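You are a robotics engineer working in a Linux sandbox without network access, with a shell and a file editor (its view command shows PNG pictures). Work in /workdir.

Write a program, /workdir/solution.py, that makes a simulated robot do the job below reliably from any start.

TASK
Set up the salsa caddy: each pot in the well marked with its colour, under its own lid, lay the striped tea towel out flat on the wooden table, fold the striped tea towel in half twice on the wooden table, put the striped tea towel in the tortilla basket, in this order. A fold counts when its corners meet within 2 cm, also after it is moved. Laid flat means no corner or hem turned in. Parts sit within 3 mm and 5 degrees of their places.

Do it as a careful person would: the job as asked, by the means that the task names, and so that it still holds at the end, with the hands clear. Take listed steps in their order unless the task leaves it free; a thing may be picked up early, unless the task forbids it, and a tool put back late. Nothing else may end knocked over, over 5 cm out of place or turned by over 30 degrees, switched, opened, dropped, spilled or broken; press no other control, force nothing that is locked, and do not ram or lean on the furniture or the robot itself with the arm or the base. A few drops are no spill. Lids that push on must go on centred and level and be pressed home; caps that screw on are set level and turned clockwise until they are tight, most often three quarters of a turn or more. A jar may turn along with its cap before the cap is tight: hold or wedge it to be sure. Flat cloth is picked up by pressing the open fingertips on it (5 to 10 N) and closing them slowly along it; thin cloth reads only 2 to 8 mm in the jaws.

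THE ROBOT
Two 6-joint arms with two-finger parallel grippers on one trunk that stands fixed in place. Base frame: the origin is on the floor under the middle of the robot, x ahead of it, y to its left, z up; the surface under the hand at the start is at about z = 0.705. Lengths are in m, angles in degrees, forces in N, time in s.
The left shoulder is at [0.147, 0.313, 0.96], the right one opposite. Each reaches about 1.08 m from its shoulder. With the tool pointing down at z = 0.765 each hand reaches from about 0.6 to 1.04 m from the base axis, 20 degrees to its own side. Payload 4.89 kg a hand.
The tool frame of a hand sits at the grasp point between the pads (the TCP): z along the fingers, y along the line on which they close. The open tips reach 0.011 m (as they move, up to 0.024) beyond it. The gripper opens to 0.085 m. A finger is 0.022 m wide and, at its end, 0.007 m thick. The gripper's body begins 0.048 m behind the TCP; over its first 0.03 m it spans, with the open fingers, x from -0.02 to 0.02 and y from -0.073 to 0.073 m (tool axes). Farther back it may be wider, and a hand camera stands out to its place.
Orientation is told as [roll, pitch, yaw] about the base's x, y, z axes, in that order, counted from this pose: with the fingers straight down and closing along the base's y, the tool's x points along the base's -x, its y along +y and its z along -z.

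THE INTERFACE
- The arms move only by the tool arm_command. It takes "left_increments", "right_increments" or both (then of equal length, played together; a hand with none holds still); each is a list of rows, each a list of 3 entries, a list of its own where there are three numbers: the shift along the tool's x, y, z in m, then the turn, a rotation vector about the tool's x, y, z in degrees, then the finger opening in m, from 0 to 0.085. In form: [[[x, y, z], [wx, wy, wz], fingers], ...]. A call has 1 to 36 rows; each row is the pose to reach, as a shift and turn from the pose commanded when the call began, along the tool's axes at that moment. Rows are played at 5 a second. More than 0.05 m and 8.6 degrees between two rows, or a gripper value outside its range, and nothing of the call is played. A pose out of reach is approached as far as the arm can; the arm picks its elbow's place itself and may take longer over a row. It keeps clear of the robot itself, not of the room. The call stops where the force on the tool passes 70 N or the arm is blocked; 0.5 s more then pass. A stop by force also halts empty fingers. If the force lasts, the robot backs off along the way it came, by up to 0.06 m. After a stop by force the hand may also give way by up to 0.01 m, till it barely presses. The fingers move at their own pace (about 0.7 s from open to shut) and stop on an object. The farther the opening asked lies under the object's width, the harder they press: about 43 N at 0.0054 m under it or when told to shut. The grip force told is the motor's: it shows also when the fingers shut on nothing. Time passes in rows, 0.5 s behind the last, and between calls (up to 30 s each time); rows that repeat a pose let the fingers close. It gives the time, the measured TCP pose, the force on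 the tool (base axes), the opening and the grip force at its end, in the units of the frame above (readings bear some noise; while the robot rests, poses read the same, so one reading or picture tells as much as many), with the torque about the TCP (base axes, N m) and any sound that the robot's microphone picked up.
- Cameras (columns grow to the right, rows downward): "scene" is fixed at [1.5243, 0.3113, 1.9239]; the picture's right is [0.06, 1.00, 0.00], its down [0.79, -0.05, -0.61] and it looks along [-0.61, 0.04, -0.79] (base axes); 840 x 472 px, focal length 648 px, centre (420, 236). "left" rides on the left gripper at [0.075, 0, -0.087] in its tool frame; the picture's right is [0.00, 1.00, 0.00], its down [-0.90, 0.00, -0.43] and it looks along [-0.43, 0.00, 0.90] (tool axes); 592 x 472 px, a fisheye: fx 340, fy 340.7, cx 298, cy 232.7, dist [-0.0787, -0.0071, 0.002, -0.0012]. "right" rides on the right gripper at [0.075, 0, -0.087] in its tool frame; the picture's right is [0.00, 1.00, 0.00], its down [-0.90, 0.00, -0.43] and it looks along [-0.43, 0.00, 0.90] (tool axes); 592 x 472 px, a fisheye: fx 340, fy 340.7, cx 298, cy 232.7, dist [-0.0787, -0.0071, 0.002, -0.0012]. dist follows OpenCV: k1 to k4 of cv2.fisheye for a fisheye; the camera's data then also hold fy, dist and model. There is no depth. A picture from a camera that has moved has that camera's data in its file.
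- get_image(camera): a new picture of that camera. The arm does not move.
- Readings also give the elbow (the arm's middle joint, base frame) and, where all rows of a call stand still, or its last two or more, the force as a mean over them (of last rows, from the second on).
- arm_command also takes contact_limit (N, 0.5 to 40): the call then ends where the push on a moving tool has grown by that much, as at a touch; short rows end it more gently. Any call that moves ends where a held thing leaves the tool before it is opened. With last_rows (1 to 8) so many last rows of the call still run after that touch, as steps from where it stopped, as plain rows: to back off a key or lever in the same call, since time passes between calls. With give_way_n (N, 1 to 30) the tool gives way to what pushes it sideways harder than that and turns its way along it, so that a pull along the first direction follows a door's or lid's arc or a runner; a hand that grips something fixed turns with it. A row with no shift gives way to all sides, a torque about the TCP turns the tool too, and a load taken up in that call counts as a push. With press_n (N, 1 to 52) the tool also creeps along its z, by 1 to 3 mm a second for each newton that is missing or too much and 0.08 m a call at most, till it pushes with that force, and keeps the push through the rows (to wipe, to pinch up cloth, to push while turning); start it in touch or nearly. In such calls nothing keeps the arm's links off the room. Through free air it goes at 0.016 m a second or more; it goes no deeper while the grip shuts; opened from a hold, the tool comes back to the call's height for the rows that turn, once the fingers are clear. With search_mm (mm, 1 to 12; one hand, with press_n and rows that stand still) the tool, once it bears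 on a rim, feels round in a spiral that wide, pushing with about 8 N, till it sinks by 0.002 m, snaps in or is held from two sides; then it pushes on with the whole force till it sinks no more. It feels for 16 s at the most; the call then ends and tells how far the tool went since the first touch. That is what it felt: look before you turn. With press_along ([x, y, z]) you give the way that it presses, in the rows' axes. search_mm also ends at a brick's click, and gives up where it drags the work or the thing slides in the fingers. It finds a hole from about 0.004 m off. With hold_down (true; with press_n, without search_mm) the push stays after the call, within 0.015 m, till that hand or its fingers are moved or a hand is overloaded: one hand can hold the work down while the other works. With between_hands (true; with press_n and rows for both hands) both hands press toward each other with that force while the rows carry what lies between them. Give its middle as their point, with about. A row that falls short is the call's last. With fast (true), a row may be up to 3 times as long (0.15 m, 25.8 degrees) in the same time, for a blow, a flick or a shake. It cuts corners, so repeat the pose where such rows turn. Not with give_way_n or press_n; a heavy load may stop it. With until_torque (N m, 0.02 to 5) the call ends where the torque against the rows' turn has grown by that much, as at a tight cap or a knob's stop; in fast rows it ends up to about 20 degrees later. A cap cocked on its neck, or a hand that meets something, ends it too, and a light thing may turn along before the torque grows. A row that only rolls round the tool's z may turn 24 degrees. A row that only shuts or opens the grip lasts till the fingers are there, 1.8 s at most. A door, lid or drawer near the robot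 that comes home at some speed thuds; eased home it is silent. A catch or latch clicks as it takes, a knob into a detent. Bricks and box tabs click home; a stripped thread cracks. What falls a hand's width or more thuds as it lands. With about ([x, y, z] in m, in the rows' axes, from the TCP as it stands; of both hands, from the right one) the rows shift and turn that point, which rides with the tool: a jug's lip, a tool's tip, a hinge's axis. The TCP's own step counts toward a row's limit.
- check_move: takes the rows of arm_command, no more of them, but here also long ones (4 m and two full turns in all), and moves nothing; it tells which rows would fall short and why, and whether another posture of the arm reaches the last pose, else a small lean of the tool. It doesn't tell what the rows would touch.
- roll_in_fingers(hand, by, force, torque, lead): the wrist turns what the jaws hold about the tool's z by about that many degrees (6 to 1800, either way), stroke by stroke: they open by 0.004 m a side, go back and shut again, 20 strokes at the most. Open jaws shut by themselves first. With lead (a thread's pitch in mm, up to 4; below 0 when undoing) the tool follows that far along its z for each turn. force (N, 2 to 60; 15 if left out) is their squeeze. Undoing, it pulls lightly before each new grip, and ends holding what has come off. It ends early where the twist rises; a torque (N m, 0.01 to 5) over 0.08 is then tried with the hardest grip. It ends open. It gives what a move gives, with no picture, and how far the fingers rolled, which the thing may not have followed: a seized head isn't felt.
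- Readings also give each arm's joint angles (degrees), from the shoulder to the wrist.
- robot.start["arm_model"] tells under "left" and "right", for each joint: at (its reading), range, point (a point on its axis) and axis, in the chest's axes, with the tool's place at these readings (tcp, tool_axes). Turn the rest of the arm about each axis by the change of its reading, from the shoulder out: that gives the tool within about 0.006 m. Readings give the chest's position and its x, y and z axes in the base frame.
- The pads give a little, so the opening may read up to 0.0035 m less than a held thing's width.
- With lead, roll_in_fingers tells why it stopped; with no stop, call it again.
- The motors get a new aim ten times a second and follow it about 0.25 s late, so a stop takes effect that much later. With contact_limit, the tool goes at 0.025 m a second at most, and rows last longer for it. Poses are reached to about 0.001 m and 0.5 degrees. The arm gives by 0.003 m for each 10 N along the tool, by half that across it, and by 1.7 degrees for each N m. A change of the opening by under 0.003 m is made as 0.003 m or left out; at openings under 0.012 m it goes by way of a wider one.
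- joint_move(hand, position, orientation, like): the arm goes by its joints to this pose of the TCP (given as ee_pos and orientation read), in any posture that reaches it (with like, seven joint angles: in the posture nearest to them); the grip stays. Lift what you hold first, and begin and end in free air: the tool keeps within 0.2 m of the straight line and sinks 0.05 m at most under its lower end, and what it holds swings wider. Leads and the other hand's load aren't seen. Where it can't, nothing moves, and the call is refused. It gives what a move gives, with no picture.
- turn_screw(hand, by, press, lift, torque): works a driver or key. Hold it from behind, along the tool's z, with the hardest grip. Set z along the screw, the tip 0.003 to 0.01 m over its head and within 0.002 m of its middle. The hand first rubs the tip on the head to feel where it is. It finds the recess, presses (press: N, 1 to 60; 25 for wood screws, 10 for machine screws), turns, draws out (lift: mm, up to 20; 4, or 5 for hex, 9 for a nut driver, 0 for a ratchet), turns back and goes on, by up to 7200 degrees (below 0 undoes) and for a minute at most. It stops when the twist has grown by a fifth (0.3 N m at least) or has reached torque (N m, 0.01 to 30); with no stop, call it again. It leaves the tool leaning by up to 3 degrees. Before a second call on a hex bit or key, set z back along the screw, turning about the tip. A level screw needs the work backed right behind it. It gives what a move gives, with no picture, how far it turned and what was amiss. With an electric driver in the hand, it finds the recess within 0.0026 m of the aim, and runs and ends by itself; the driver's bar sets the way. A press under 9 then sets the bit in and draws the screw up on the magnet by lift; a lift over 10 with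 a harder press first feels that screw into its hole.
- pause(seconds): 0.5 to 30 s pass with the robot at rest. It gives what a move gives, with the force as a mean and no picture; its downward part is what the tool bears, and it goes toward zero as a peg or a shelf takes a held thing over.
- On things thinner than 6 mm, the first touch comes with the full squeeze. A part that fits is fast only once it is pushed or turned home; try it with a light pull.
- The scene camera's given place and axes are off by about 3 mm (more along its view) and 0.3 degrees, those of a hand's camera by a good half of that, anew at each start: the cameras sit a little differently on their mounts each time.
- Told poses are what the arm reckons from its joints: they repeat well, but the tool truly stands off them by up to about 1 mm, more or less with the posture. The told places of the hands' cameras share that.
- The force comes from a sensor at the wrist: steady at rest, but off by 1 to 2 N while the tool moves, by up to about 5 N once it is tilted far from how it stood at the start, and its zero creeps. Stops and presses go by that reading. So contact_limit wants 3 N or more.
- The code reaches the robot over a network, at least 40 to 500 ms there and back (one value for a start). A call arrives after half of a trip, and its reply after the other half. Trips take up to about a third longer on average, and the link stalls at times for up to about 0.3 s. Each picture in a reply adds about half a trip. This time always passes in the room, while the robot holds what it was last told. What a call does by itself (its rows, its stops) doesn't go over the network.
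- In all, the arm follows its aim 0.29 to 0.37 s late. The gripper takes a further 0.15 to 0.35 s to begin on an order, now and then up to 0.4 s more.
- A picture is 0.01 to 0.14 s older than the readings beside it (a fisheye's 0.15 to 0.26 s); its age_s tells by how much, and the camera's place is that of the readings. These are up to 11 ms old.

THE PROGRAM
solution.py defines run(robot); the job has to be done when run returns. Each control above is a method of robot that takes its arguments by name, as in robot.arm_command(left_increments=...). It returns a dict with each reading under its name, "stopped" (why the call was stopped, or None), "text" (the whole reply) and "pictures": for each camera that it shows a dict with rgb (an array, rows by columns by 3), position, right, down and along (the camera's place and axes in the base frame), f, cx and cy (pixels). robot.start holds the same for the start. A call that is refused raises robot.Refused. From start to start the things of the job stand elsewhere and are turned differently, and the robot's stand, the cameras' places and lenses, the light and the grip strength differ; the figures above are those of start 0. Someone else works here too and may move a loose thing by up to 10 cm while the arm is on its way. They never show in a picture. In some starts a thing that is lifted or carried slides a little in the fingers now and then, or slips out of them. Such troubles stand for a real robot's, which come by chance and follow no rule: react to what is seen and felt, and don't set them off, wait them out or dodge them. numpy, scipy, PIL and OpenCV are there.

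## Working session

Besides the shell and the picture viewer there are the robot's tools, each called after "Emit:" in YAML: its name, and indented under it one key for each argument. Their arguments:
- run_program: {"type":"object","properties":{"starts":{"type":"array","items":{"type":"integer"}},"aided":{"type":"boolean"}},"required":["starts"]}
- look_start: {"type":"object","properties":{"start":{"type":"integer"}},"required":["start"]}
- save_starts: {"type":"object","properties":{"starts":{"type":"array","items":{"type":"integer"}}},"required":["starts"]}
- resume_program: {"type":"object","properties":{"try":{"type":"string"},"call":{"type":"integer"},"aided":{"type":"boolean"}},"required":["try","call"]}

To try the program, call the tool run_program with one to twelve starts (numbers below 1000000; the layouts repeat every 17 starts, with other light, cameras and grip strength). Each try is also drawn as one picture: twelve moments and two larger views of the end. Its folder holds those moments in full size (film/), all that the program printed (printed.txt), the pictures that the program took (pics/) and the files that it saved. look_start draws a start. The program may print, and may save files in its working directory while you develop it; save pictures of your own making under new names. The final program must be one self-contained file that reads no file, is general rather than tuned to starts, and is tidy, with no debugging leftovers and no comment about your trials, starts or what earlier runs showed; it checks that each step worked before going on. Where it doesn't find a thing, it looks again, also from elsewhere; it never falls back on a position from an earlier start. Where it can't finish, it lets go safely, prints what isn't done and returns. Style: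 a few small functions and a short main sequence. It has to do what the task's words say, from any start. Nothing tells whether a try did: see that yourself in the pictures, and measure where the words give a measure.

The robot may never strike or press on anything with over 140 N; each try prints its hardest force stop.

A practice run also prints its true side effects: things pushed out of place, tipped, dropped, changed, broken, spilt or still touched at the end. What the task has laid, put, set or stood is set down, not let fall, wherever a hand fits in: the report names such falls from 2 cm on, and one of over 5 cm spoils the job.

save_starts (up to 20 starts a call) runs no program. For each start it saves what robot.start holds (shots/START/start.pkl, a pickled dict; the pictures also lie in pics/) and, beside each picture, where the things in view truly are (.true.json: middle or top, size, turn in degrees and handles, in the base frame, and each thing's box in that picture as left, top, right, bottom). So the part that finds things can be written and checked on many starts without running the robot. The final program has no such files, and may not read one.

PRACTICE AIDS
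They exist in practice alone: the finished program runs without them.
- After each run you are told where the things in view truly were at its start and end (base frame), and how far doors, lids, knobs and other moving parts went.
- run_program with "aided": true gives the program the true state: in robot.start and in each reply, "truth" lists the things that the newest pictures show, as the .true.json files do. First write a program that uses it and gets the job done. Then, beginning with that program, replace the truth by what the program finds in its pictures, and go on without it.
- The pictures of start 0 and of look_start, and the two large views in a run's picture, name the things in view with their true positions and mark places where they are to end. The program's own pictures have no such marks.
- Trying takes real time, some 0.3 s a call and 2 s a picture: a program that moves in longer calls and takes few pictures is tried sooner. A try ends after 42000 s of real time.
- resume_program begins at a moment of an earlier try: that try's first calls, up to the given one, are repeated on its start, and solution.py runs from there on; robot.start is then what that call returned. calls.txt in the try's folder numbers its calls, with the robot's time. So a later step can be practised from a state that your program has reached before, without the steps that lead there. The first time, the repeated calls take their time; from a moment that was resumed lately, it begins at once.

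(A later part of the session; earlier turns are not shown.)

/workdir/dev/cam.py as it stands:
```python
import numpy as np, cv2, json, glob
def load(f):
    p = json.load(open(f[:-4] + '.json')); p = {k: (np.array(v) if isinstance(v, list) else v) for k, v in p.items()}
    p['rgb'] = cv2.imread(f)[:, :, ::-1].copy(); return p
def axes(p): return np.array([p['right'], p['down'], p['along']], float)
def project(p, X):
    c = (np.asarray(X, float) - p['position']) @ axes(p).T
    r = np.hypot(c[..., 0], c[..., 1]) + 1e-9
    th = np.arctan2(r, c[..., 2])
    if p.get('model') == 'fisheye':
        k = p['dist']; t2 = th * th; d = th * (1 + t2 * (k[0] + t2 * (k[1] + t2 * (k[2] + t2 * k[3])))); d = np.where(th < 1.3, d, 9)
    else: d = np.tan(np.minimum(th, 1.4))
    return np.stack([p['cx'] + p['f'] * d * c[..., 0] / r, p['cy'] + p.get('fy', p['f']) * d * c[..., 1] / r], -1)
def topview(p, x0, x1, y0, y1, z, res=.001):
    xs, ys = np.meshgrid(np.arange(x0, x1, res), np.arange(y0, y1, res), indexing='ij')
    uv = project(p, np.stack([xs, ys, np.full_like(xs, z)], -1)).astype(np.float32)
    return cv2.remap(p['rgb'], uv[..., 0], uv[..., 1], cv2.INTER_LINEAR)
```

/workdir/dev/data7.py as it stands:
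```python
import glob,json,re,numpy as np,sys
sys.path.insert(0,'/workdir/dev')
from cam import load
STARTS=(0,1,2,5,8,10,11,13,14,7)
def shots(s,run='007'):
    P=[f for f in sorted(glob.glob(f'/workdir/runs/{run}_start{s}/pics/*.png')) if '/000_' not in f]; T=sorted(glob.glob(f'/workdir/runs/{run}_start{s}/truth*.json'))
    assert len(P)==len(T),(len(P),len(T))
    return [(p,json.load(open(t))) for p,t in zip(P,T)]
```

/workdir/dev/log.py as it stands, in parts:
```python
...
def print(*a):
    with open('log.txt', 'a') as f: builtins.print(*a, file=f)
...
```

```bash
cd /workdir; cat dev/log.py dev/e7.py dev/logs.py build.py
```

```text
import builtins, os, time
START = int(os.getcwd().split('start')[-1].split('_')[0]) if 'start' in os.getcwd().split('/')[-1] else -1
def print(*a):
    with open('log.txt', 'a') as f: builtins.print(*a, file=f)
def r3(v, n=3): return np.round(np.asarray(v, float), n).tolist()
class Logged:
    def __init__(s, r): s.r = r; s.start = r.start; s.Refused = r.Refused; s.truth = {}; s.n = 0; s.last = None; s.t0 = time.time(); s.keep(r.start)
    def keep(s, r):
        if 'truth' in r: s.truth = r['truth']
    def things(s, n): return [t for t in s.truth if t['name'] == n]
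    def tell(s):
        for t in s.things('striped tea towel'):
            line = f"   TOWEL {t['own_corners']} open {t['lies_open']} top {t['top_z']}".replace(', ', ',')
            if line != s.last: print(line); s.last = line
    def __getattr__(s, name):
        def call(**k):
            r = getattr(s.r, name)(**k); s.n += 1; s.keep(r)
            if name == 'get_image':
                print(f"#{s.n} PIC {k['camera']}")
                if 'truth' in r:
                    import json; json.dump(r['truth'], open(f'truth{s.n:03d}.json', 'w'))
            else:
                for h in SIDE:
                    if h + '_increments' in k or name != 'arm_command':
                        o = {a: b for a, b in k.items() if 'incr' not in a}
                        print(f"#{s.n} t={r['t']:.0f}/{time.time()-s.t0:.0f} {h[0]} {r[h+'_ee_pos']} o={r[h+'_orientation']} F={r[h+'_ft_force']} w={r[h+'_opening']} g={r[h+'_grasp_force']} {o or ''} {(r['stopped'] or '')[:150]}".replace(', ', ','))
            s.text = r.get('text'); s.tell()
            return r
        return call

def run(robot):
    robot = Logged(robot); arms = Arms(robot)
    arms.move({'right': [To([.45, -.25, 1.1], 0)], 'left': [To([.605, .55, 1.05], 0)]})
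    try:
        Salsa(arms).set_up()
        builtins.print('done', robot.n)
    except GiveUp as e:
        builtins.print('GIVE UP', e)
import glob,re,json,sys,numpy as np
sys.path.insert(0,'/workdir/dev')
from cam import load
def events(run,s):
    """[(line, picture path or None, call number)]"""
    d=f'/workdir/runs/{run}_start{s}'; P=iter(f for f in sorted(glob.glob(d+'/pics/*.png')) if '/000_' not in f); out=[]
    for l in open(d+'/log.txt'):
        m=re.match(r'#(\d+)',l); out.append((l.rstrip(),next(P) if ' PIC ' in l else None,m and int(m[1])))
    return out
def pos(l): return np.array(json.loads(re.search(r' [lr] (\[.*?\])',l)[1]))
def truth(run,s,n): return json.load(open(f'/workdir/runs/{run}_start{s}/truth{n:03d}.json'))
import sys,glob
files=[f for f in sorted(glob.glob('src/*.py'))]+sys.argv[1:]
open('solution.py','w').write(''.join(open(f).read() for f in files))
compile(open('solution.py').read(),'solution.py','exec')
```

```bash
cd /workdir && cat src/30_ware.py; cat dev/old_cloth.py
```

```text
# ---------------------------------------------------------------- seeing the caddy, pots and lids

TABLE = 0.705
COLOURS = ('red', 'yellow', 'green')
CADDY_TOP, WELL_SPACING, LABEL_TO_WELL = TABLE + 0.024, 0.07, 0.0425
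SEAT = {'pot': TABLE + 0.036, 'lid': TABLE + 0.068}                # height of the middle when in place
OUTER = {'pot': ((-0.024, 0.0265), (0.024, 0.027)),                 # rings: (height above the middle, radius)
         'seated pot': ((-0.012, 0.0267), (0.024, 0.027)),
         'lid': ((-0.0145, 0.0228), (-0.0078, 0.027), (-0.0068, 0.027), (0.0145, 0.0075)),
         'seated lid': ((-0.044, 0.0267), (-0.0068, 0.027), (0.0145, 0.0075))}
INNER = {'pot': ((0.024, 0.0235),), 'seated pot': ((0.024, 0.0235),), 'well': ((0.0, 0.0272),)}
AROUND = ray(np.arange(0, 360, 6)).T
Ware = namedtuple('Ware', 'kind colour middle axis')
Caddy = namedtuple('Caddy', 'wells across')


def tint(rgb, colour):
    """How strongly pixels show a colour; about 0 for wood and white, 0.3 and more for the glazes."""
    r, g, b = np.moveaxis(ndimage.gaussian_filter(rgb, (0.7, 0.7, 0)), -1, 0)
    strength = {'red': r - g - 1.5 * np.abs(g - b), 'green': 1.3 * np.minimum(g - r, g - b),
                'yellow': g - b - np.maximum(0.8 * (r - g), 3 * (g - r))}[colour]
    return np.clip(strength / (np.maximum(r, g) + 12), 0, 0.4)


def label_score(strength):
    """Where a raster of 2 mm cells shows a label: coloured at both ends, plain before it and behind the ends."""
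    patch = cv2.blur(strength, (5, 7))
    ends = patch - np.maximum(np.roll(patch, -7, 0), np.roll(cv2.blur(strength, (25, 5)), 7, 0))
    return (np.roll(ends, 10, 1) + np.roll(ends, -10, 1)) / 2 - np.abs(np.roll(ends, 10, 1) - np.roll(ends, -10, 1)) / 4


def find_caddy(picture, near, half):
    """The middle of each colour's well and the direction from its label to it, from the row of labels."""
    grid, best = Grid.around((0, 0), half, 0.002), (0.08, None)
    for angle in range(-36, 37, 4):
        xy = near + grid.xy @ np.array([ray(angle), ray(angle + 90)])
        rgb, seen = sample(picture, np.dstack([xy, np.full(xy.shape[:2], CADDY_TOP)]))
        bars = [label_score(tint(rgb, colour) * seen) for colour in COLOURS]
        for places in permutations((-1, 0, 1)):
            score = np.cbrt(np.prod([np.roll(bar, -35 * place, 1).clip(0) for bar, place in zip(bars, places)], 0))
            if score.max() > best[0]:
                middle = xy[np.unravel_index(score.argmax(), score.shape)] + LABEL_TO_WELL * ray(angle)
                wells = middle + WELL_SPACING * np.outer(places, ray(angle + 90))
                best = score.max(), Caddy(dict(zip(COLOURS, wells)), ray(angle))
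    return best[1]


def contour(picture, ware, rings):
    """For each direction, the farthest point that some of a thing's rings cover on the table's level."""
    circle = np.c_[AROUND, np.zeros(len(AROUND))] @ turn(lean_between(UP, ware.axis)).T
    points = onto_level(picture, np.vstack([ware.middle + height * ware.axis + radius * circle for height, radius in rings]), TABLE)
    return points[np.argmax(points @ AROUND.T, 0)]


def find_edges(picture, points, reach, colour=None):
    """Along each direction from a contour, where a colour (or else the dark) ends, and whether it does."""
    step = 0.5 * np.linalg.norm(at(points.mean(0), TABLE) - picture['position']) / picture['f']
    offsets = step * np.arange(-int(reach / step) - 6, int(reach / step) + 7)
    xy = points[:, None] + offsets[:, None] * AROUND[:, None]
    rgb = sample(picture, np.dstack([xy, np.full(xy.shape[:2], TABLE)]))[0]
    if colour:
        strength = tint(rgb, colour)
        strength = np.clip((strength - np.median(strength[:, -1]) - 0.02) / 0.1, 0, 1)
        score = np.linalg.norm(rgb[:, 3:-7] - rgb[:, 7:-3], axis=-1) * (strength[:, :-10] - strength[:, 10:])
    else:
        score = 100 * np.log(rgb[:, 7:-3].sum(-1) / rgb[:, 3:-7].sum(-1))
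    return xy[np.arange(len(xy)), 5 + score.argmax(1)], score.max(1) > 8


def fit(ware, picture, shift=(0.01, 0.01, 0.005), tilt=20.0, reaches=(0.014, 0.009, 0.005, 0.0025)):
    """The pose that suits a picture best, and the share of its contours that the picture confirms."""
    basis = turn(lean_between(UP, ware.axis))
    shapes = [(rings, colour) for rings, colour in ((OUTER.get(ware.kind), ware.colour), (INNER.get(ware.kind), None)) if rings]

    def posed(x):
        return ware._replace(middle=ware.middle + x[:3] * shift, axis=basis @ turn([x[3] * tilt, x[4] * tilt, 0]) @ UP)

    def misses(x):
        return np.concatenate([np.sum((xy - contour(picture, posed(x), rings)) * AROUND, 1)[found]
                               for (rings, _), (xy, found) in zip(shapes, edges)])

    x = np.zeros(5)
    for reach in reaches:
        edges = [find_edges(picture, contour(picture, posed(x), rings), reach, colour) for rings, colour in shapes]
        x = least_squares(lambda y: np.r_[np.arctan(misses(y - 1) * 3 / reach), y - 1], x + 1, max_nfev=15, xtol=1e-3).x - 1
    return posed(x), np.sum(np.abs(misses(x)) < 0.0012) / len(AROUND) / len(shapes)


def hollow(brightness):
    dark, bright = np.percentile(brightness, (5, 85))
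    return dark < 0.65 * bright


def fit_resting(ware, picture):
    """Like fit, but a thing counts as upright unless a tilt suits the picture clearly better."""
    upright, tilted = fit(ware, picture, tilt=0), fit(ware, picture)
    return tilted if tilted[1] > upright[1] + 0.04 else upright


def find_ware(picture, near, half, kind, colour, caddy):
    """The pot or lid of a colour about a place, or None."""
    grid, z = Grid.around(near, half, 0.002), TABLE + {'pot': 0.031, 'lid': 0.022}[kind]
    rgb, seen = sample(picture, grid.points(z))
    strength = tint(rgb, colour) * seen
    label = grid.xy - onto_level(picture, at(caddy.wells[colour] - LABEL_TO_WELL * caddy.across, CADDY_TOP), z)
    strength[(np.abs(label @ caddy.across) < 0.012) & (np.linalg.norm(label, axis=-1) < 0.03)] = 0
    score = grid.blur(strength, 0.013) - grid.blur(np.minimum(strength, 0.2), 0.05)
    found = [(None, 0.5)]
    for _ in range(3):
        if score.max() < 0.1:
            break
        distance = np.linalg.norm(grid.xy - grid.xy[np.unravel_index(score.argmax(), score.shape)], axis=-1)
        body = biggest((distance < 0.055) & (strength > 0.6 * np.percentile(strength[distance < 0.02], 70)), distance < 0.02)
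        if hollow(rgb.max(-1)[body]) == (kind == 'pot'):
            middle = at(grid.xy[body].mean(0), z)
            raised = at(onto_level(picture, middle, SEAT[kind]), SEAT[kind])
            on_caddy = min(np.linalg.norm(raised[:2] - well) for well in caddy.wells.values()) < 0.025
            found.append(fit_resting(Ware(kind, colour, raised if on_caddy else middle, UP), picture))
        score[(distance < 0.04) | body] = 0
    return max(found, key=lambda pair: pair[1])[0]


def shown_in_place(picture, caddy, kind, colour):
    """Whether a picture shows the open pot, or the pot under its lid, in the well of its colour."""
    seat = at(caddy.wells[colour], SEAT[kind])
    ware, share = fit(Ware('seated ' + kind, colour, seat, UP), picture, (0.004, 0.004, 0.004), 0, (0.009, 0.005, 0.003))
    top = at(ware.middle, SEAT['lid'] - 0.008) + np.arange(0.01, 0.026, 0.001)[:, None, None] * np.c_[AROUND, 0 * AROUND[:, 0]]
    print('   shown', kind, colour, r3(ware.middle - seat), r3(share, 2), hollow(sample(picture, top)[0].max(-1)))
    return (share > 0.42 and np.linalg.norm(ware.middle[:2] - seat[:2]) < 0.006
            and hollow(sample(picture, top)[0].max(-1)) == (kind == 'pot'))


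# ---------------------------------------------------------------- seeing the towel

LONG, WIDE = 0.45, 0.30
PITCH, STRIPE, FIRST_STRIPE = 0.0485, 0.0125, 0.012   # stripe spacing, width, distance from the white hem


class Cloth:
    """The towel as several pictures agree on it; glare on the wood differs between them and drops out."""

    def __init__(self, pictures, grid, z, allowed):
        self.grid = grid
        views = [sample(picture, grid.points(z)) for picture in pictures]
        known = allowed & np.any([seen for _, seen in views], 0)
        blue = [np.where(seen, rgb[..., 2] / rgb[..., 0], np.inf) for rgb, seen in views]
        rough = known & (np.min(blue, 0) > 0.75) & (np.min(blue, 0) < 1.2)
        near_stripe = grid.morph(self.stripes_between(rough, np.min(blue, 0) < 0.55), cv2.MORPH_DILATE, 0.03)
        self.mask = np.zeros_like(known)
        if (rough & near_stripe).sum() < 50:
            return
        levels = [np.median(b[rough & near_stripe & (b < 9)]) if (rough & near_stripe & (b < 9)).any() else 1 for b in blue]
        self.pale = np.where(known, np.min([b / level for b, level in zip(blue, levels)], 0), 0.5)
        white = grid.morph((self.pale > 0.82) & (self.pale < 1.25), cv2.MORPH_OPEN, 0.005)
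        self.stripes = self.stripes_between(white, self.pale < 0.58)
        body = biggest(grid.morph(white | self.stripes, cv2.MORPH_CLOSE, 0.022), self.stripes)
        body = ndimage.binary_fill_holes(body)
        self.stripes &= body
        votes = np.zeros(body.shape)
        for rgb, seen in views:
            if (seen & self.stripes).sum() > 20:
                red, green = rgb[..., 0], rgb[..., 1] / rgb[..., 0]
                orange = green < np.median(green[seen & self.stripes]) + 0.06
                votes += seen & orange & (red > 0.8 * np.median(red[seen & self.stripes]))
        rim = grid.morph(body, cv2.MORPH_DILATE, 0.018) & known & (votes > 0)
        self.mask = biggest(grid.morph(grid.morph(body | rim, cv2.MORPH_CLOSE, 0.008), cv2.MORPH_OPEN, 0.006))

    def stripes_between(self, white, orange):
        return self.grid.morph(white, cv2.MORPH_CLOSE, 0.026) & orange
```

```bash
cd /workdir && ls runs; cat dev/e4.py; cat mock.py; cat t3.py
```

```text
002_start0
003_start0
003_start11
003_start7
004_start0
004_start1
004_start11
004_start14
004_start16
004_start8
005_start11
006_start0
006_start1
006_start10
006_start11
006_start12
006_start13
006_start14
006_start16
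006_start2
006_start5
006_start7
006_start8
007_start0
007_start1
007_start10
007_start11
007_start13
007_start14
007_start2
007_start5
007_start7
007_start8
008_start20
008_start21
008_start22
008_start23
008_start26
008_start29
008_start32
008_start33
def run(robot):
    b = Bot(robot); print(time.strftime('%X'))
    b.play(right=[(None, None, .04)] * 3 + [([.64, -.06, .82], None, .04)], left=[([.5, .8, .95], ori(), .04)])
    c = b.towel(); h = 'right'
    spot = c[0, :2] + [.085, .03]
    def still(gs): return [(None, None, g) for g in gs]
    w = .04
    V = [('one7', [0] * 4, dict(press_n=7)), ('plain', [0] * 4, {}), ('slow7', [.034, .028, .022, .016, 0, 0, 0], dict(press_n=7)),
         ('plainslow', [.034, .028, .022, .016, 0, 0, 0], {}), ('one4', [0] * 4, dict(press_n=4)), ('one12', [0] * 4, dict(press_n=12))]
    for name, gs, kw in V:
        print('TEST', name)
        b.play(**{h: [([*spot, .77], ori(0, 0, 60), w), ([*spot, .735], None, w)]})
        b.play(**{h: still([w] * 3)}, press_n=kw.get('press_n', 5))
        r = b.play(**{h: still(gs)}, **kw); print(r['text'].split('\n')[-1][:200])
        b.pic(h); print('   then', b.last.get(h + '_opening'), b.last.get(h + '_grasp_force'))
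        b.up([h], .03); b.towel()
        b.play(**{h: [(b.cmd[h][0] - [0, 0, .025], None, 0)] + still([w] * 3) + [(b.cmd[h][0], None, w)]}, step=.025)
    print(time.strftime('%X'))
"""smoke test: python3 mock.py START  (kinematic mock; pictures are the start's)"""
import pickle,json,sys,os,runpy,numpy as np
from scipy.spatial.transform import Rotation as Rot
sys.path.insert(0,'/workdir/dev'); import kin
n=int(sys.argv[1]); S=pickle.load(open(f'/workdir/shots/{n}/start.pkl','rb')); T=json.load(open(f'/workdir/shots/{n}/pics/000_scene.true.json'))['things']
D=np.diag([-1.,1,-1])
class R:
    class Refused(Exception): pass
    def __init__(s):
        s.start=dict(S,truth=T); s.t=0; s.p={h:(np.array(S[h+'_ee_pos']),kin.ori(*S[h+'_orientation']),.085) for h in('left','right')}; s.q={h:None for h in s.p}
    def reply(s):
        r=dict(t=s.t,stopped=None,text='',truth=T)
        for h,(p,A,g) in s.p.items():
            r.update({h+'_ee_pos':p.round(4).tolist(),h+'_orientation':Rot.from_matrix(A@D).as_euler('xyz',degrees=True).round(1).tolist(),h+'_ft_force':[0,0,0],h+'_mean force':[0,0,0],h+'_moment':[0,0,0],h+'_opening':round(max(g,.002),4),h+'_grasp_force':0})
        return r
    def arm_command(s,**k):
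        L={len(v) for a,v in k.items() if 'incr' in a}; assert len(L)==1 and 1<=min(L)<=36,L
        json.dumps(k)
        for h in s.p:
            if h+'_increments' in k:
                p0,A0,_=s.p[h]; a,B=np.zeros(3),np.eye(3)
                for d,w,g in k[h+'_increments']:
                    W=Rot.from_rotvec(w,degrees=True).as_matrix(); assert np.linalg.norm(d-a)<=.05 and np.degrees(Rot.from_matrix(B.T@W).magnitude())<=8.6 and 0<=g<=.085,(d,a,w,g); a,B=np.array(d),W
                s.p[h]=(p0+A0@a,A0@B,g); s.q[h],e=kin.ik(h,s.p[h][0],s.p[h][1],s.q[h])
                if e>.002: print('UNREACHABLE',h,s.p[h][0].round(3),round(e,3),s.q[h].round())
        s.t+=.2*min(L)+.5; return s.reply()
    def pause(s,seconds): s.t+=seconds; return s.reply()
    def get_image(s,camera): return dict(pictures={camera:S['pictures'][camera]},truth=T,text='',stopped=None)
os.makedirs(f'/tmp/mock_start{n}',exist_ok=True); os.chdir(f'/tmp/mock_start{n}'); open('log.txt','w')
r=R(); runpy.run_path('/workdir/solution.py')['run'](r); print('ok, t',round(r.t))
import sys,time,glob; sys.path.insert(0,'dev')
from data7 import *
exec(''.join(open(f).read() for f in sorted(glob.glob('src/*.py'))))
np.set_printoptions(precision=3,suppress=True,linewidth=200)
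def draw(p,c):
    g=c.grid; im=np.ascontiguousarray(np.uint8(sample(p,g.points(TABLE))[0]-1)[...,::-1]); px=lambda q:tuple(int(round(a)) for a in ((q-g.origin)/g.cell)[::-1])
    for q in g.border(c.mask): im[px(q)[::-1]]=(255,0,0)
    if c.area:
        for k in c.corners():
            if k.angle<135:
                s,a=c.pinch_spot(k.point,heading(k.inward)+np.array([0,-20,20]),.003); cv2.line(im,px(s-.0235*ray(a)),px(s+.0235*ray(a)),(0,160,0),2); cv2.putText(im,f'{k.angle:.0f}',px(k.point),0,.4,(0,0,0))
        for h in c.long_hems(): cv2.line(im,px(h[1].point),px(h[2].point),(255,0,255),1)
    return im
if __name__=='__main__':
  ims=[]
  for s in STARTS:
    S=shots(s); p=load(S[1][0]); e=np.array(p['position']); ex,ty=e[0]-.1,e[1]-.25
    t0=time.time(); c=Cloth(p,Grid((ex,ex+.46),(ty-.06,ty+.6),.002)); t0=time.time()-t0
    tb=[t for x in S for t in x[1] if t['name']=='tortilla basket' and 'top' in t][0]
    B=[find_basket(load(S[k][0]),np.array([ex+.46,ty+.3])) for k in (1,2)]
    print(s,round(find_table_edge(p)-ex,4),*[(b.middle-tb['top'][:2],round(b.angle-tb['yaw']-90,1)) for b in B],round(t0,2))
    ims.append(draw(p,c)[:230,:330])
  cv2.imwrite('viz/a.png',np.vstack([np.hstack(ims[:5]),np.hstack(ims[5:])]))
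```

```bash
cd /workdir && cat dev/e3.py; echo ------; cat dev/e6.py | head -80; python3 -c "
import json
T=json.load(open('shots/0/pics/000_scene.true.json'))
for t in T['things']:
    if 'towel' in t['name'] or 'basket' in t['name']: print(t)
print([t['name'] for t in T['things']]); print({k:v for k,v in T.items() if k!='things'})
"
```

```text
def run(robot):
    b = Bot(robot); print(time.strftime('%X'))
    ex, my = flatten(b)
    # yaw of right hand, inset from the long edge, inset from the short edge, opening, rows, force
    tests = [(45, .021, .021, .04, 5, 7), (45, .021, .021, .04, 1, 7), (45, .016, .016, .03, 3, 7), (90, .015, .02, .04, 5, 7), (90, .022, .02, .03, 3, 7), (0, .016, .022, .03, 3, 7), (0, .016, .012, .04, 5, 7), (45, .016, .016, .02, 1, 9)]
    v = int(round(b.thing('tortilla basket')['top'][0] * 1000))
    for i in range(6):
        yaw, a, e, w, n, F = tests[(i + v) % len(tests)]
        c = b.towel(); near = sorted(np.argsort(c[:, 0])[:2], key=lambda k: c[k, 1])
        K = dict(zip(('right', 'left'), near)); S = {'right': 1, 'left': -1}
        print('TEST', yaw, a, e, w, n, F)
        b.pinch({h: (c[k, :2] + [a, S[h] * e], ori(0, 0, yaw * S[h])) for h, k in K.items()}, w, n, F)
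        b.up(K, .05); c1 = b.towel(); b.pic('right')
        print('RES', (yaw, a, e, w, n, F), {h: (np.round(c1[k] - b.pose(h)[0], 3).tolist(), b.last[h + '_opening'], b.last[h + '_grasp_force']) for h, k in K.items()})
        b.play(**{h: [(b.cmd[h][0] - [0, 0, .046], None, 0)] + [(None, None, w)] * 3 + [(b.cmd[h][0], None, w)] for h in K}, step=.025)
        c2 = b.towel(); print('MOVED', np.round(c2[near] - c[near], 3).tolist())
    print(time.strftime('%X'))
------

def run(robot):
    robot = Logged(robot); a = Arms(robot); L = 'left'
    tx, ty, _ = robot.things('wooden table')[0]['top']; ex = tx - .35
    a.move({L: [To([.525, .45, 1.15], 0, OPEN)], 'right': [To([.45, -.25, 1.1], 0)]}); a.picture(L)
    a.move({L: [To([ex + .175, ty + .25, 1.16], 0)]}); a.picture(L)
    a.move({L: [To([ex + .42, ty + .33, 1.05], 0)]}); a.picture(L)
    a.move({L: [To([ex + .25, ty + .66, 1.0], 0)]}); a.picture(L)
    cad = np.array(robot.things('salsa caddy')[0]['centre'])
    wells = [cad[:2] + (.0075, d) for d in (-.07, 0, .07)]
    pots = sorted(robot.things('salsa pot'), key=lambda t: t['centre'][1]); lids = sorted(robot.things('salsa lid'), key=lambda t: t['centre'][1])
    def show(n):
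        for t in robot.things(n): print('     ', n, t['centre'], t['tilt'], t['foot_top_z'])
    def nearest(n, c): return min(robot.things(n), key=lambda t: np.linalg.norm(np.array(t['centre'])[:2] - c[:2]))
    Y = 90 if START % 2 else -90
    for k, (t, w) in enumerate(zip(pots, (1, 2, 0))):
        c = np.array(t['centre']); yaw = 0 if t['tilt'] > 3 else Y
        print('POT', k, t)
        a.move({L: [To(at(c, .86), yaw, OPEN)]}); a.picture(L)
        c = np.array(nearest('salsa pot', c)['centre']); print('   now', c)
        a.move({L: [To(at(c, .80)), To(at(c, c[2] + .02))]}, step=.025)
        a.move({L: [To(opening=.048)] * 2})
        a.move({L: [a.above(L, .02), To(at(c, .83)), To(at(wells[w], .82), Y)]}, step=.03); a.picture(L); show('salsa pot')
        off = ray(70 * START) * (.000, .001, .002)[k]; print('   off', off)
        held = np.array(nearest('salsa pot', at(wells[w], 0))['centre']) - a.position(L)
        a.move({L: [To(at(wells[w] + off - held[:2], .729 + .024 + .006 - held[2]))]}, step=.02)
        a.move({L: [a.above(L, -.035)]}, step=.005, contact_limit=6); show('salsa pot')
        if a.position(L)[2] + held[2] > .745:
            a.move({L: [To()] * 2}, press_n=12, search_mm=4); print(robot.text[-400:]); show('salsa pot')
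        a.move({L: [To(opening=.068), a.above(L, .10), To(opening=OPEN)]}, step=.03); a.picture(L); show('salsa pot')
    for k, (t, w) in enumerate(zip(lids, (2, 0, 1))):
        c = np.array(t['centre']); yaw = 0 if t['tilt'] > 3 else Y
        print('LID', k, t)
        a.move({L: [To(at(c, .85), yaw, OPEN)]}); a.picture(L)
        c = np.array(nearest('salsa lid', c)['centre']); print('   now', c)
        a.move({L: [To(at(c, .79), None, .05), To(at(c, c[2] + .026))]}, step=.025)
        a.move({L: [To(opening=.008)] * 2})
        a.move({L: [a.above(L, .02), To(at(c, .84)), To(at(wells[w], .84), Y)]}, step=.03); a.picture(L); show('salsa lid')
        off = ray(70 * START) * (.000, .001, .002)[k]; print('   off', off)
        held = np.array(nearest('salsa lid', at(wells[w], 0))['centre']) - a.position(L)
        a.move({L: [To(at(wells[w] + off - held[:2], .785 - held[2]))]}, step=.02)
        a.move({L: [a.above(L, -.03)]}, step=.005, contact_limit=5); show('salsa lid')
        a.move({L: [To(opening=.04), a.above(L, .08), To(opening=OPEN)]}, step=.03); a.picture(L); show('salsa lid')
    a.move({L: [To([ex + .2, ty + .66, .95], 0)]}); a.picture(L)
{'name': 'striped tea towel', 'centre': [0.561, 0.314, 0.73], 'corners': [[0.52, 0.426, 0.706], [0.48, 0.351, 0.746], [0.626, 0.153, 0.706], [0.654, 0.326, 0.706]], 'top_z': 0.783, 'own_corners': [[0.536, 0.28, 0.706], [0.52, 0.426, 0.706], [0.589, 0.386, 0.706], [0.626, 0.153, 0.706]], 'lies_open': 0.23, 'box': [328, 192, 441, 264]}
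{'name': 'tortilla basket', 'top': [0.87, 0.339, 0.709], 'size': [0.278, 0.214], 'yaw': -99.0}
['salsa pot', 'salsa lid', 'salsa pot', 'salsa lid', 'salsa pot', 'salsa lid', 'striped tea towel', 'wooden table', 'tortilla basket', 'teal gym shorts', 'coffee mill crank', 'coffee mill', 'coffee mill drawer', 'salsa caddy', 'coffee pad', 'coffee pad']
{'time_s': 0.0}
```

View /workdir/start0/pics/000_scene.png

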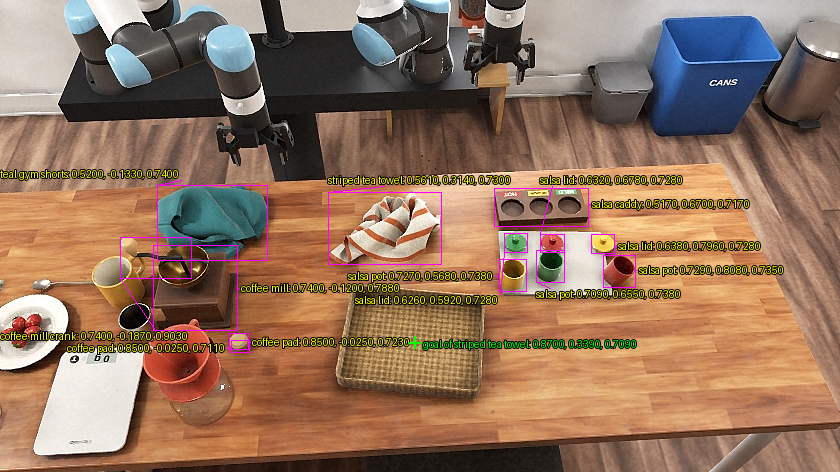

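```bash
cd /workdir && ls runs/003_start7 runs/003_start7/pics runs/005_start11/pics; cat runs/003_start7/log.txt | cut -c1-220 | head -70
```

```text
runs/003_start7:
calls.txt
film
film.png
pics
printed.txt
solution.py

runs/003_start7/pics:
000_left.json
000_left.png
000_right.json
000_right.png
000_scene.json
000_scene.png
005_left.json
005_left.png
008_left.json
008_left.png
013_scene.json
013_scene.png
015_scene.json
015_scene.png
016_left.json
016_left.png
019_scene.json
019_scene.png

runs/005_start11/pics:
028_left.json
028_left.png
035_right.json
035_right.png
042_right.json
042_right.png
050_right.json
050_right.png
058_right.json
058_right.png
066_right.json
066_right.png
073_right.json
073_right.pngcat: runs/003_start7/log.txt: No such file or directory
```

```bash
cd /workdir && cat dev/flat.py dev/base.py; cat runs/003_start7/printed.txt | cut -c1-200 | head -60
```

```text
def grab(b, h, k, toward):
    for i in range(3):
        c = b.towel(); d = unit(toward[:2] - c[k, :2])
        b.pinch({h: (c[k, :2] + (.028 + .004 * i) * d, ori(0, 0, np.clip(ang(d), -125, 125)))})
        b.up([h], .04); c = b.towel()
        if c[k, 2] > .72: return
        b.up([h], .02, .04)
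def flatten(b):
    tx, ty, _ = b.thing('wooden table')['top']; ex = tx - .35; my = ty + .26; mx = ex + .15
    c = b.towel()
    grab(b, 'right', 3, c.mean(0))
    b.play(right=[([mx - .03, my - .02, 1.26], tilt(35, 90), 0)] + [(None, None, 0)] * 3, left=[([mx, my + .30, .92], ori(0, 0, -60), .04)])
    b.play(right=[([mx, my + .03, 1.23], None, 0), ([mx, my - .14, 1.02], tilt(15, 90), 0)], step=.03)
    grab(b, 'left', 1, b.cmd['right'][0])
    b.play(left=[([mx - .05, my + .235, 1.03], ori(0, 0, -90), 0)] + [(None, None, 0)] * 2, right=[([mx - .05, my - .235, 1.03], ori(0, 0, 90), 0)], step=.03)
    b.towel()
    b.play(**{h: [([ex, my + s * .235, .97], None, 0), ([ex + .28, my + s * .235, .745], None, 0)] for h, s in (('left', 1), ('right', -1))}, step=.03)
    b.play(left=[(None, None, .04)] * 3 + [([ex + .2, my + .15, .93], ori(0, 0, -40), .04)])
    b.pic('left'); c = b.towel()
    grab(b, 'left', 2, c[2] + [.1, -.03, 0])
    b.play(**{h: [([mx - .05, my + s * .2, 1.06], ori(0, 0, -90 * s), 0)] + [(None, None, 0)] * 2 for h, s in (('left', 1), ('right', -1))}, step=.03)
    b.pic('scene'); b.towel()
    b.play(**{h: [([ex - .02, my + s * .2, 1.0], None, 0), ([ex + .315, my + s * .2, .74], None, 0)] for h, s in (('left', 1), ('right', -1))}, step=.03)
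    b.towel()
    b.play(**{h: [(None, None, .04)] * 3 + [([ex + .315, my + s * .2, .8], None, .04), ([ex + .14, my + s * .16, 1.0], ori(0, 0, 0), .085)] for h, s in (('left', 1), ('right', -1))})
    b.pic('left'); b.pic('right'); b.towel()
    return ex, my
import numpy as np, cv2, time, pickle, builtins
def print(*a):
    with open('log.txt','a') as f: builtins.print(*a,file=f)
from scipy.spatial.transform import Rotation as Rot

DOWN = np.diag([-1.0, 1.0, -1.0])
def ori(roll=0, pitch=0, yaw=0):
    return Rot.from_euler('xyz', [roll, pitch, yaw], degrees=True).as_matrix() @ DOWN

class Bot:
    def __init__(s, robot):
        s.r = robot; s.last = dict(robot.start); s.n = 0
        s.cmd = {h: s.pose(h) for h in ('left', 'right')}
        s.grip = {h: float(np.clip(s.last[h + '_opening'], 0, .085)) for h in s.cmd}
    def pose(s, h):
        return np.array(s.last[h + '_ee_pos']), ori(*s.last[h + '_orientation'])
    def rows(s, h, way, step, turn):
        p0, R0 = s.cmd[h]; p, R, g = p0, R0, s.grip[h]; out = []
        for (q, Q, f) in way:
            q = p if q is None else np.array(q, float); Q = R if Q is None else Q; f = g if f is None else f
            w = Rot.from_matrix(R.T @ Q).as_rotvec()
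            n = max(1, int(np.ceil(max(np.linalg.norm(q - p) / step, np.degrees(np.linalg.norm(w)) / turn))))
            for i in range(1, n + 1):
                out.append((p + (q - p) * i / n, R @ Rot.from_rotvec(w * i / n).as_matrix(), g + (f - g) * i / n))
            p, R, g = q, Q, f
        return out
    def play(s, step=.04, turn=8, **kw):
        paths = {h: s.rows(h, kw.pop(h), step, turn) for h in ('left', 'right') if h in kw}
        n = max(map(len, paths.values()))
        for h in paths: paths[h] += [paths[h][-1]] * (n - len(paths[h]))
        for k in range(0, n, 36):
            a = {}
            for h, P in paths.items():
                p0, R0 = s.cmd[h]
                a[h + '_increments'] = [[(R0.T @ (p - p0)).tolist(), Rot.from_matrix(R0.T @ R).as_rotvec(degrees=True).tolist(), float(np.clip(g,0,.085))] for p, R, g in P[k:k + 36]]
            t = time.time()
            r = s.r.arm_command(**a, **kw); s.last.update(r)
            for h, P in paths.items():
                p, R, g = P[k:k + 36][-1]; s.grip[h] = g
                at, A = s.pose(h); F = np.array(r[h + '_ft_force']); push = max(0, -F @ A[:, 2])
                aim = at + A[:, 2] * .0003 * push * (push > 2.5)
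                s.cmd[h] = (aim, A) if (r['stopped'] or 'press_n' in kw or np.linalg.norm(aim - p) > .0025) else (p, R)
                print(f"t={r['t']:.1f} real={time.time()-t:.1f} {h} aim={np.round(p,4)} at={r[h+'_ee_pos']} o={r[h+'_orientation']} F={r[h+'_ft_force']} open={r[h+'_opening']} g={r[h+'_grasp_force']} stop={str(r["stopped"])[:60]}")
            if r['stopped']: break
        return r
    def pic(s, c):
        r = s.r.get_image(camera=c); s.last.update(r)
        return r['pictures'][c]
    def towel(s):
        for t in s.last['truth']:
            if 'towel' in t['name']:
                c = np.array(t['own_corners'])
                print('   TOWEL', c.tolist(), 'sides', np.round(np.linalg.norm(c - np.roll(c, -1, 0), axis=1), 3), 'open', t['lies_open'], 'top', t['top_z'])
                return c
    def thing(s, n):
        return [t for t in s.r.start['truth'] if t['name'] == n][0]
    def pinch(s, spots, w=.04, n=5, force=7, wait=2):
        s.play(**{h: [([*xy, .79], R, w), ([*xy, .735], R, w)] for h, (xy, R) in spots.items()})
        s.play(**{h: [(None, None, w)] * wait + [(None, None, x) for x in np.linspace(w, 0, n + 1)[1:]] for h in spots}, press_n=force)
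    def up(s, hs, dz, g=None):
        return s.play(**{h: [(s.cmd[h][0] + [0, 0, dz], None, g)] for h in hs}, step=.025)
    def holds(s, h):
        return s.last[h + '_opening'] > .0006
def tilt(roll, yaw):
    return Rot.from_euler('x', roll, degrees=True).as_matrix() @ ori(0, 0, yaw)
def unit(v):
    return v / np.linalg.norm(v)
def ang(v):
    return np.degrees(np.arctan2(v[1], v[0]))
06:30:36
   TOWEL [[0.599, 0.232, 0.706], [0.556, 0.372, 0.706], [0.637, 0.335, 0.706], [0.606, 0.098, 0.706]] sides [0.146 0.089 0.239 0.134] open 0.21 top 0.791
t=2.9 real=7.3 right aim=[0.6053 0.116  0.737 ] at=[0.6055, 0.1157, 0.7372] o=[0.0, 0.2, 69.7] F=[-0.2, 0.1, -0.2] open=0.0405 g=0.1 stop=None
t=6.1 real=22.2 right aim=[0.6053 0.116  0.737 ] at=[0.606, 0.116, 0.7308] o=[0.1, -0.2, 70.0] F=[1.2, 1.3, 5.6] open=0.0016 g=32.4 stop=None
t=10.4 real=34.8 left aim=[0.486 0.644 0.98 ] at=[0.4861, 0.644, 0.9802] o=[-69.9, 0.0, -0.1] F=[1.1, -1.0, 2.2] open=0.0851 g=0.1 stop=None
t=10.4 real=34.8 right aim=[0.536 0.224 1.27 ] at=[0.5349, 0.2264, 1.2661] o=[18.5, -41.3, 62.8] F=[0.3, 0.9, -1.6] open=0.0016 g=32.3 stop=None
   TOWEL [[0.549, 0.251, 0.996], [0.58, 0.298, 0.753], [0.494, 0.256, 0.844], [0.529, 0.227, 1.24]] sides [0.249 0.132 0.399 0.246] open 0.13 top 1.261
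t=14.8 real=29.0 left aim=[0.536 0.444 0.9  ] at=[0.5357, 0.4437, 0.8999] o=[0.0, -0.2, -0.2] F=[0.2, 0.5, 0.0] open=0.0851 g=0.1 stop=None
t=14.8 real=29.0 right aim=[0.536 0.104 1.   ] at=[0.5343, 0.1052, 0.9966] o=[18.7, -41.5, 62.8] F=[0.5, 0.9, -1.3] open=0.0016 g=33.0 stop=None
   TOWEL [[0.544, 0.141, 0.725], [0.586, 0.359, 0.706], [0.517, 0.197, 0.706], [0.528, 0.106, 0.97]] sides [0.223 0.176 0.279 0.248] open 0.23 top 0.992
t=17.9 real=20.1 left aim=[0.5825 0.3413 0.737 ] at=[0.5826, 0.3409, 0.7371] o=[0.0, 0.2, -69.9] F=[0.4, 0.3, 0.6] open=0.0405 g=0.0 stop=None
t=21.4 real=25.3 left aim=[0.5825 0.3413 0.737 ] at=[0.5831, 0.3411, 0.7305] o=[0.1, 0.0, -69.9] F=[-2.4, 1.1, 13.0] open=0.0 g=27.1 stop=None
t=24.8 real=28.4 left aim=[0.536 0.434 1.02 ] at=[0.5363, 0.434, 1.0176] o=[-18.8, -41.5, -63.0] F=[0.8, -0.4, 1.8] open=0.0 g=26.4 stop=None
t=24.8 real=28.4 right aim=[ 0.536 -0.011  1.02 ] at=[0.5343, -0.0095, 1.0175] o=[18.7, -41.5, 62.8] F=[0.1, 1.2, -1.4] open=0.0016 g=32.7 stop=None
   TOWEL [[0.56, 0.086, 0.761], [0.537, 0.32, 0.706], [0.53, 0.168, 0.706], [0.528, -0.009, 0.991]] sides [0.241 0.152 0.335 0.251] open 0.32 top 1.012
t=26.7 real=11.6 left aim=[0.536 0.464 1.02 ] at=[0.5359, 0.4642, 1.0168] o=[-18.8, -41.5, -63.1] F=[0.7, -0.4, 1.5] open=0.0 g=26.6 stop=None
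   TOWEL [[0.559, 0.086, 0.761], [0.537, 0.32, 0.706], [0.53, 0.168, 0.706], [0.528, -0.009, 0.991]] sides [0.241 0.152 0.335 0.251] open 0.32 top 1.012
t=31.9 real=51.2 left aim=[0.656 0.464 0.76 ] at=[0.6557, 0.4633, 0.7567] o=[-19.0, -41.5, -63.1] F=[0.8, -0.4, 2.4] open=0.0 g=26.9 stop=None
t=31.9 real=51.2 right aim=[ 0.656 -0.011  0.76 ] at=[0.6551, -0.0112, 0.7575] o=[18.8, -41.3, 62.9] F=[0.0, 0.9, -1.5] open=0.0016 g=32.8 stop=None
   TOWEL [[0.418, -0.048, 0.706], [0.54, 0.319, 0.706], [0.53, 0.168, 0.706], [0.649, -0.011, 0.731]] sides [0.387 0.151 0.216 0.235] open 0.42 top 0.752
06:34:45
```

View /workdir/runs/003_start7/film.png

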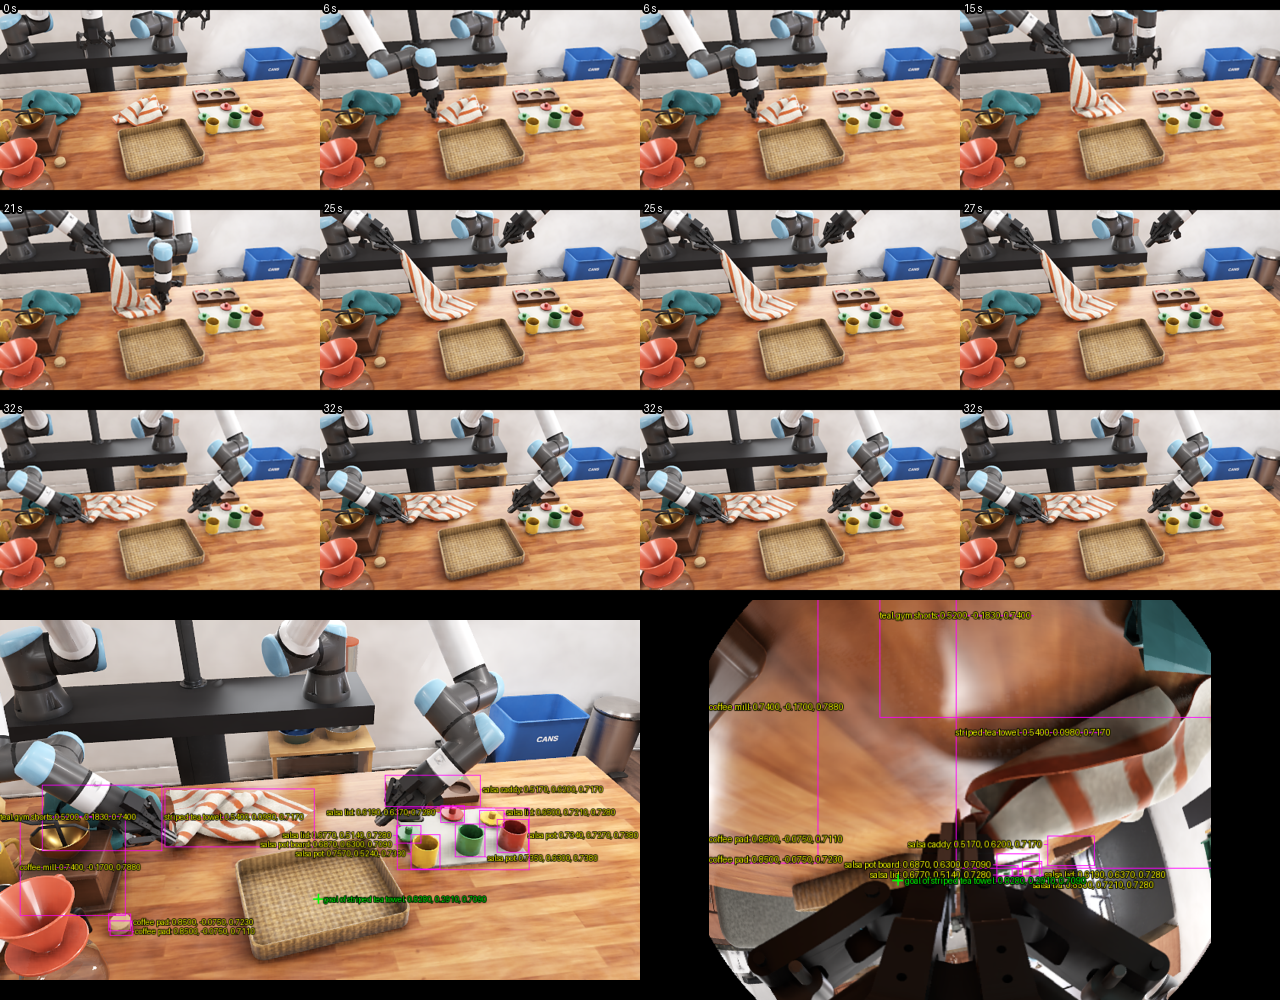

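```bash
cd /workdir && python3 -c "
import json,glob
for f in sorted(glob.glob('runs/007_start*/truth00[57].json'))[:6]:
    for t in json.load(open(f)):
        if 'basket' in t['name'] or 'shorts' in t['name']: print(f[5:],t)
"; cat dev/data7.py; tail -30 runs/005_start11/log.txt | cut -c1-200; ls runs/004_start0 runs/004_start0/pics
```

```text
import glob,json,re,numpy as np,sys
sys.path.insert(0,'/workdir/dev')
from cam import load
STARTS=(0,1,2,5,8,10,11,13,14,7)
def shots(s,run='007'):
    P=[f for f in sorted(glob.glob(f'/workdir/runs/{run}_start{s}/pics/*.png')) if '/000_' not in f]; T=sorted(glob.glob(f'/workdir/runs/{run}_start{s}/truth*.json'))
    assert len(P)==len(T),(len(P),len(T))
    return [(p,json.load(open(t))) for p,t in zip(P,T)]
   TOWEL [[0.491, 0.082, 0.706], [0.677, 0.418, 0.706], [0.466, 0.27, 0.706], [0.632, -0.071, 0.706]] sides [0.384 0.258 0.379 0.208] open 0.47 top 0.749
t=95.8 real=19.6 right aim=[0.5363 0.1215 0.7585] at=[0.5349, 0.1212, 0.7569] o=[0.1, 0.0, 60.1] F=[0.0, -0.4, -0.9] open=0.04 g=0.0 stop=None
TEST plainslow
t=96.9 real=6.0 right aim=[0.535 0.121 0.735] at=[0.5336, 0.1204, 0.7335] o=[0.1, 0.2, 60.1] F=[-0.1, 0.2, 0.3] open=0.04 g=0.0 stop=None
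t=98.2 real=12.1 right aim=[0.535 0.121 0.735] at=[0.5336, 0.12, 0.7294] o=[0.0, 0.2, 60.0] F=[-0.3, -0.5, 3.4] open=0.0403 g=0.8 stop=None
t=106.2 real=76.8 right aim=[0.5336 0.12   0.7284] at=[0.5343, 0.1203, 0.731] o=[-0.1, 0.2, 59.9] F=[0.7, -1.0, 6.1] open=0.0029 g=10.3 stop=None
chest axes: [[1.0, 0.0, 0.0001], [0.0, 1.0, 0.0], [-0.0001, 0.0, 1.0]]
   then 0.0029 10.3
t=107.5 real=13.3 right aim=[0.5336 0.12   0.7584] at=[0.5335, 0.1205, 0.7578] o=[0.1, 0.3, 59.9] F=[-0.4, 0.0, -0.7] open=0.0029 g=10.1 stop=None
   TOWEL [[0.479, 0.087, 0.715], [0.673, 0.417, 0.706], [0.466, 0.272, 0.706], [0.626, -0.069, 0.706]] sides [0.383 0.253 0.377 0.215] open 0.46 top 0.755
t=110.2 real=16.3 right aim=[0.5336 0.12   0.7584] at=[0.5335, 0.1206, 0.7576] o=[0.1, 0.3, 59.9] F=[-0.2, 0.1, -0.4] open=0.04 g=0.2 stop=None
TEST one4
t=111.4 real=4.5 right aim=[0.535 0.121 0.735] at=[0.5351, 0.1214, 0.7344] o=[0.1, 0.3, 59.9] F=[0.0, -0.3, 0.4] open=0.04 g=0.0 stop=None
t=112.7 real=10.1 right aim=[0.535 0.121 0.735] at=[0.535, 0.1216, 0.7305] o=[0.1, 0.3, 59.9] F=[-0.3, -0.5, 0.9] open=0.04 g=0.2 stop=None
t=119.0 real=60.7 right aim=[0.535  0.1216 0.7305] at=[0.5354, 0.1218, 0.7318] o=[0.3, 0.1, 59.8] F=[-0.8, -1.2, 3.1] open=0.0031 g=5.5 stop=None
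chest axes: [[1.0, 0.0, 0.0001], [0.0, 1.0, 0.0], [-0.0001, 0.0, 1.0]]
   then 0.0031 5.5
t=120.3 real=11.7 right aim=[0.5354 0.1218 0.7609] at=[0.535, 0.1207, 0.7604] o=[0.3, 0.1, 59.8] F=[-0.2, 0.0, -0.5] open=0.0031 g=5.3 stop=None
   TOWEL [[0.472, 0.084, 0.723], [0.665, 0.416, 0.706], [0.465, 0.273, 0.706], [0.61, -0.064, 0.706]] sides [0.384 0.246 0.367 0.203] open 0.46 top 0.761
t=123.0 real=20.3 right aim=[0.5354 0.1218 0.7609] at=[0.5351, 0.1208, 0.7609] o=[0.3, 0.2, 59.8] F=[-0.5, -0.3, -0.3] open=0.04 g=0.1 stop=None
TEST one12
t=124.1 real=4.7 right aim=[0.535 0.121 0.735] at=[0.5345, 0.1205, 0.7344] o=[-0.1, 0.0, 60.3] F=[0.1, 0.0, 0.4] open=0.04 g=0.1 stop=None
t=125.5 real=10.0 right aim=[0.535 0.121 0.735] at=[0.5359, 0.1207, 0.7286] o=[-0.6, -0.4, 60.3] F=[-0.8, -3.7, 14.3] open=0.0421 g=3.3 stop=None
t=131.8 real=55.2 right aim=[0.536  0.1207 0.7243] at=[0.5366, 0.1209, 0.7312] o=[-0.2, -0.7, 60.0] F=[1.6, -0.8, 12.1] open=0.0036 g=9.2 stop=None
chest axes: [[1.0, 0.0, 0.0002], [0.0, 1.0, 0.0001], [-0.0002, -0.0001, 1.0]]
   then 0.0036 9.2
t=133.0 real=9.9 right aim=[0.5366 0.1209 0.7576] at=[0.5344, 0.1207, 0.7545] o=[0.1, -0.2, 60.0] F=[-0.6, -0.2, -0.2] open=0.0031 g=8.3 stop=None
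   TOWEL [[0.474, 0.091, 0.724], [0.665, 0.416, 0.706], [0.464, 0.273, 0.706], [0.599, -0.061, 0.706]] sides [0.377 0.247 0.36  0.198] open 0.45 top 0.761
t=135.8 real=18.9 right aim=[0.5344 0.1207 0.7545] at=[0.5347, 0.1209, 0.7549] o=[0.2, -0.2, 60.0] F=[-0.3, -0.1, -0.7] open=0.0403 g=0.1 stop=None
07:33:50
runs/004_start0:
calls.txt
film
film.png
log.txt
pics
printed.txt
solution.py

runs/004_start0/pics:
000_left.json
000_left.png
000_right.json
000_right.png
000_scene.json
000_scene.png
031_left.json
031_left.png
037_scene.json
037_scene.png
041_left.json
041_left.png
043_right.json
043_right.png
048_right.json
048_right.png
055_right.json
055_right.png
062_right.json
062_right.png
068_right.json
068_right.png
074_right.json
074_right.png
080_right.json
080_right.png
```

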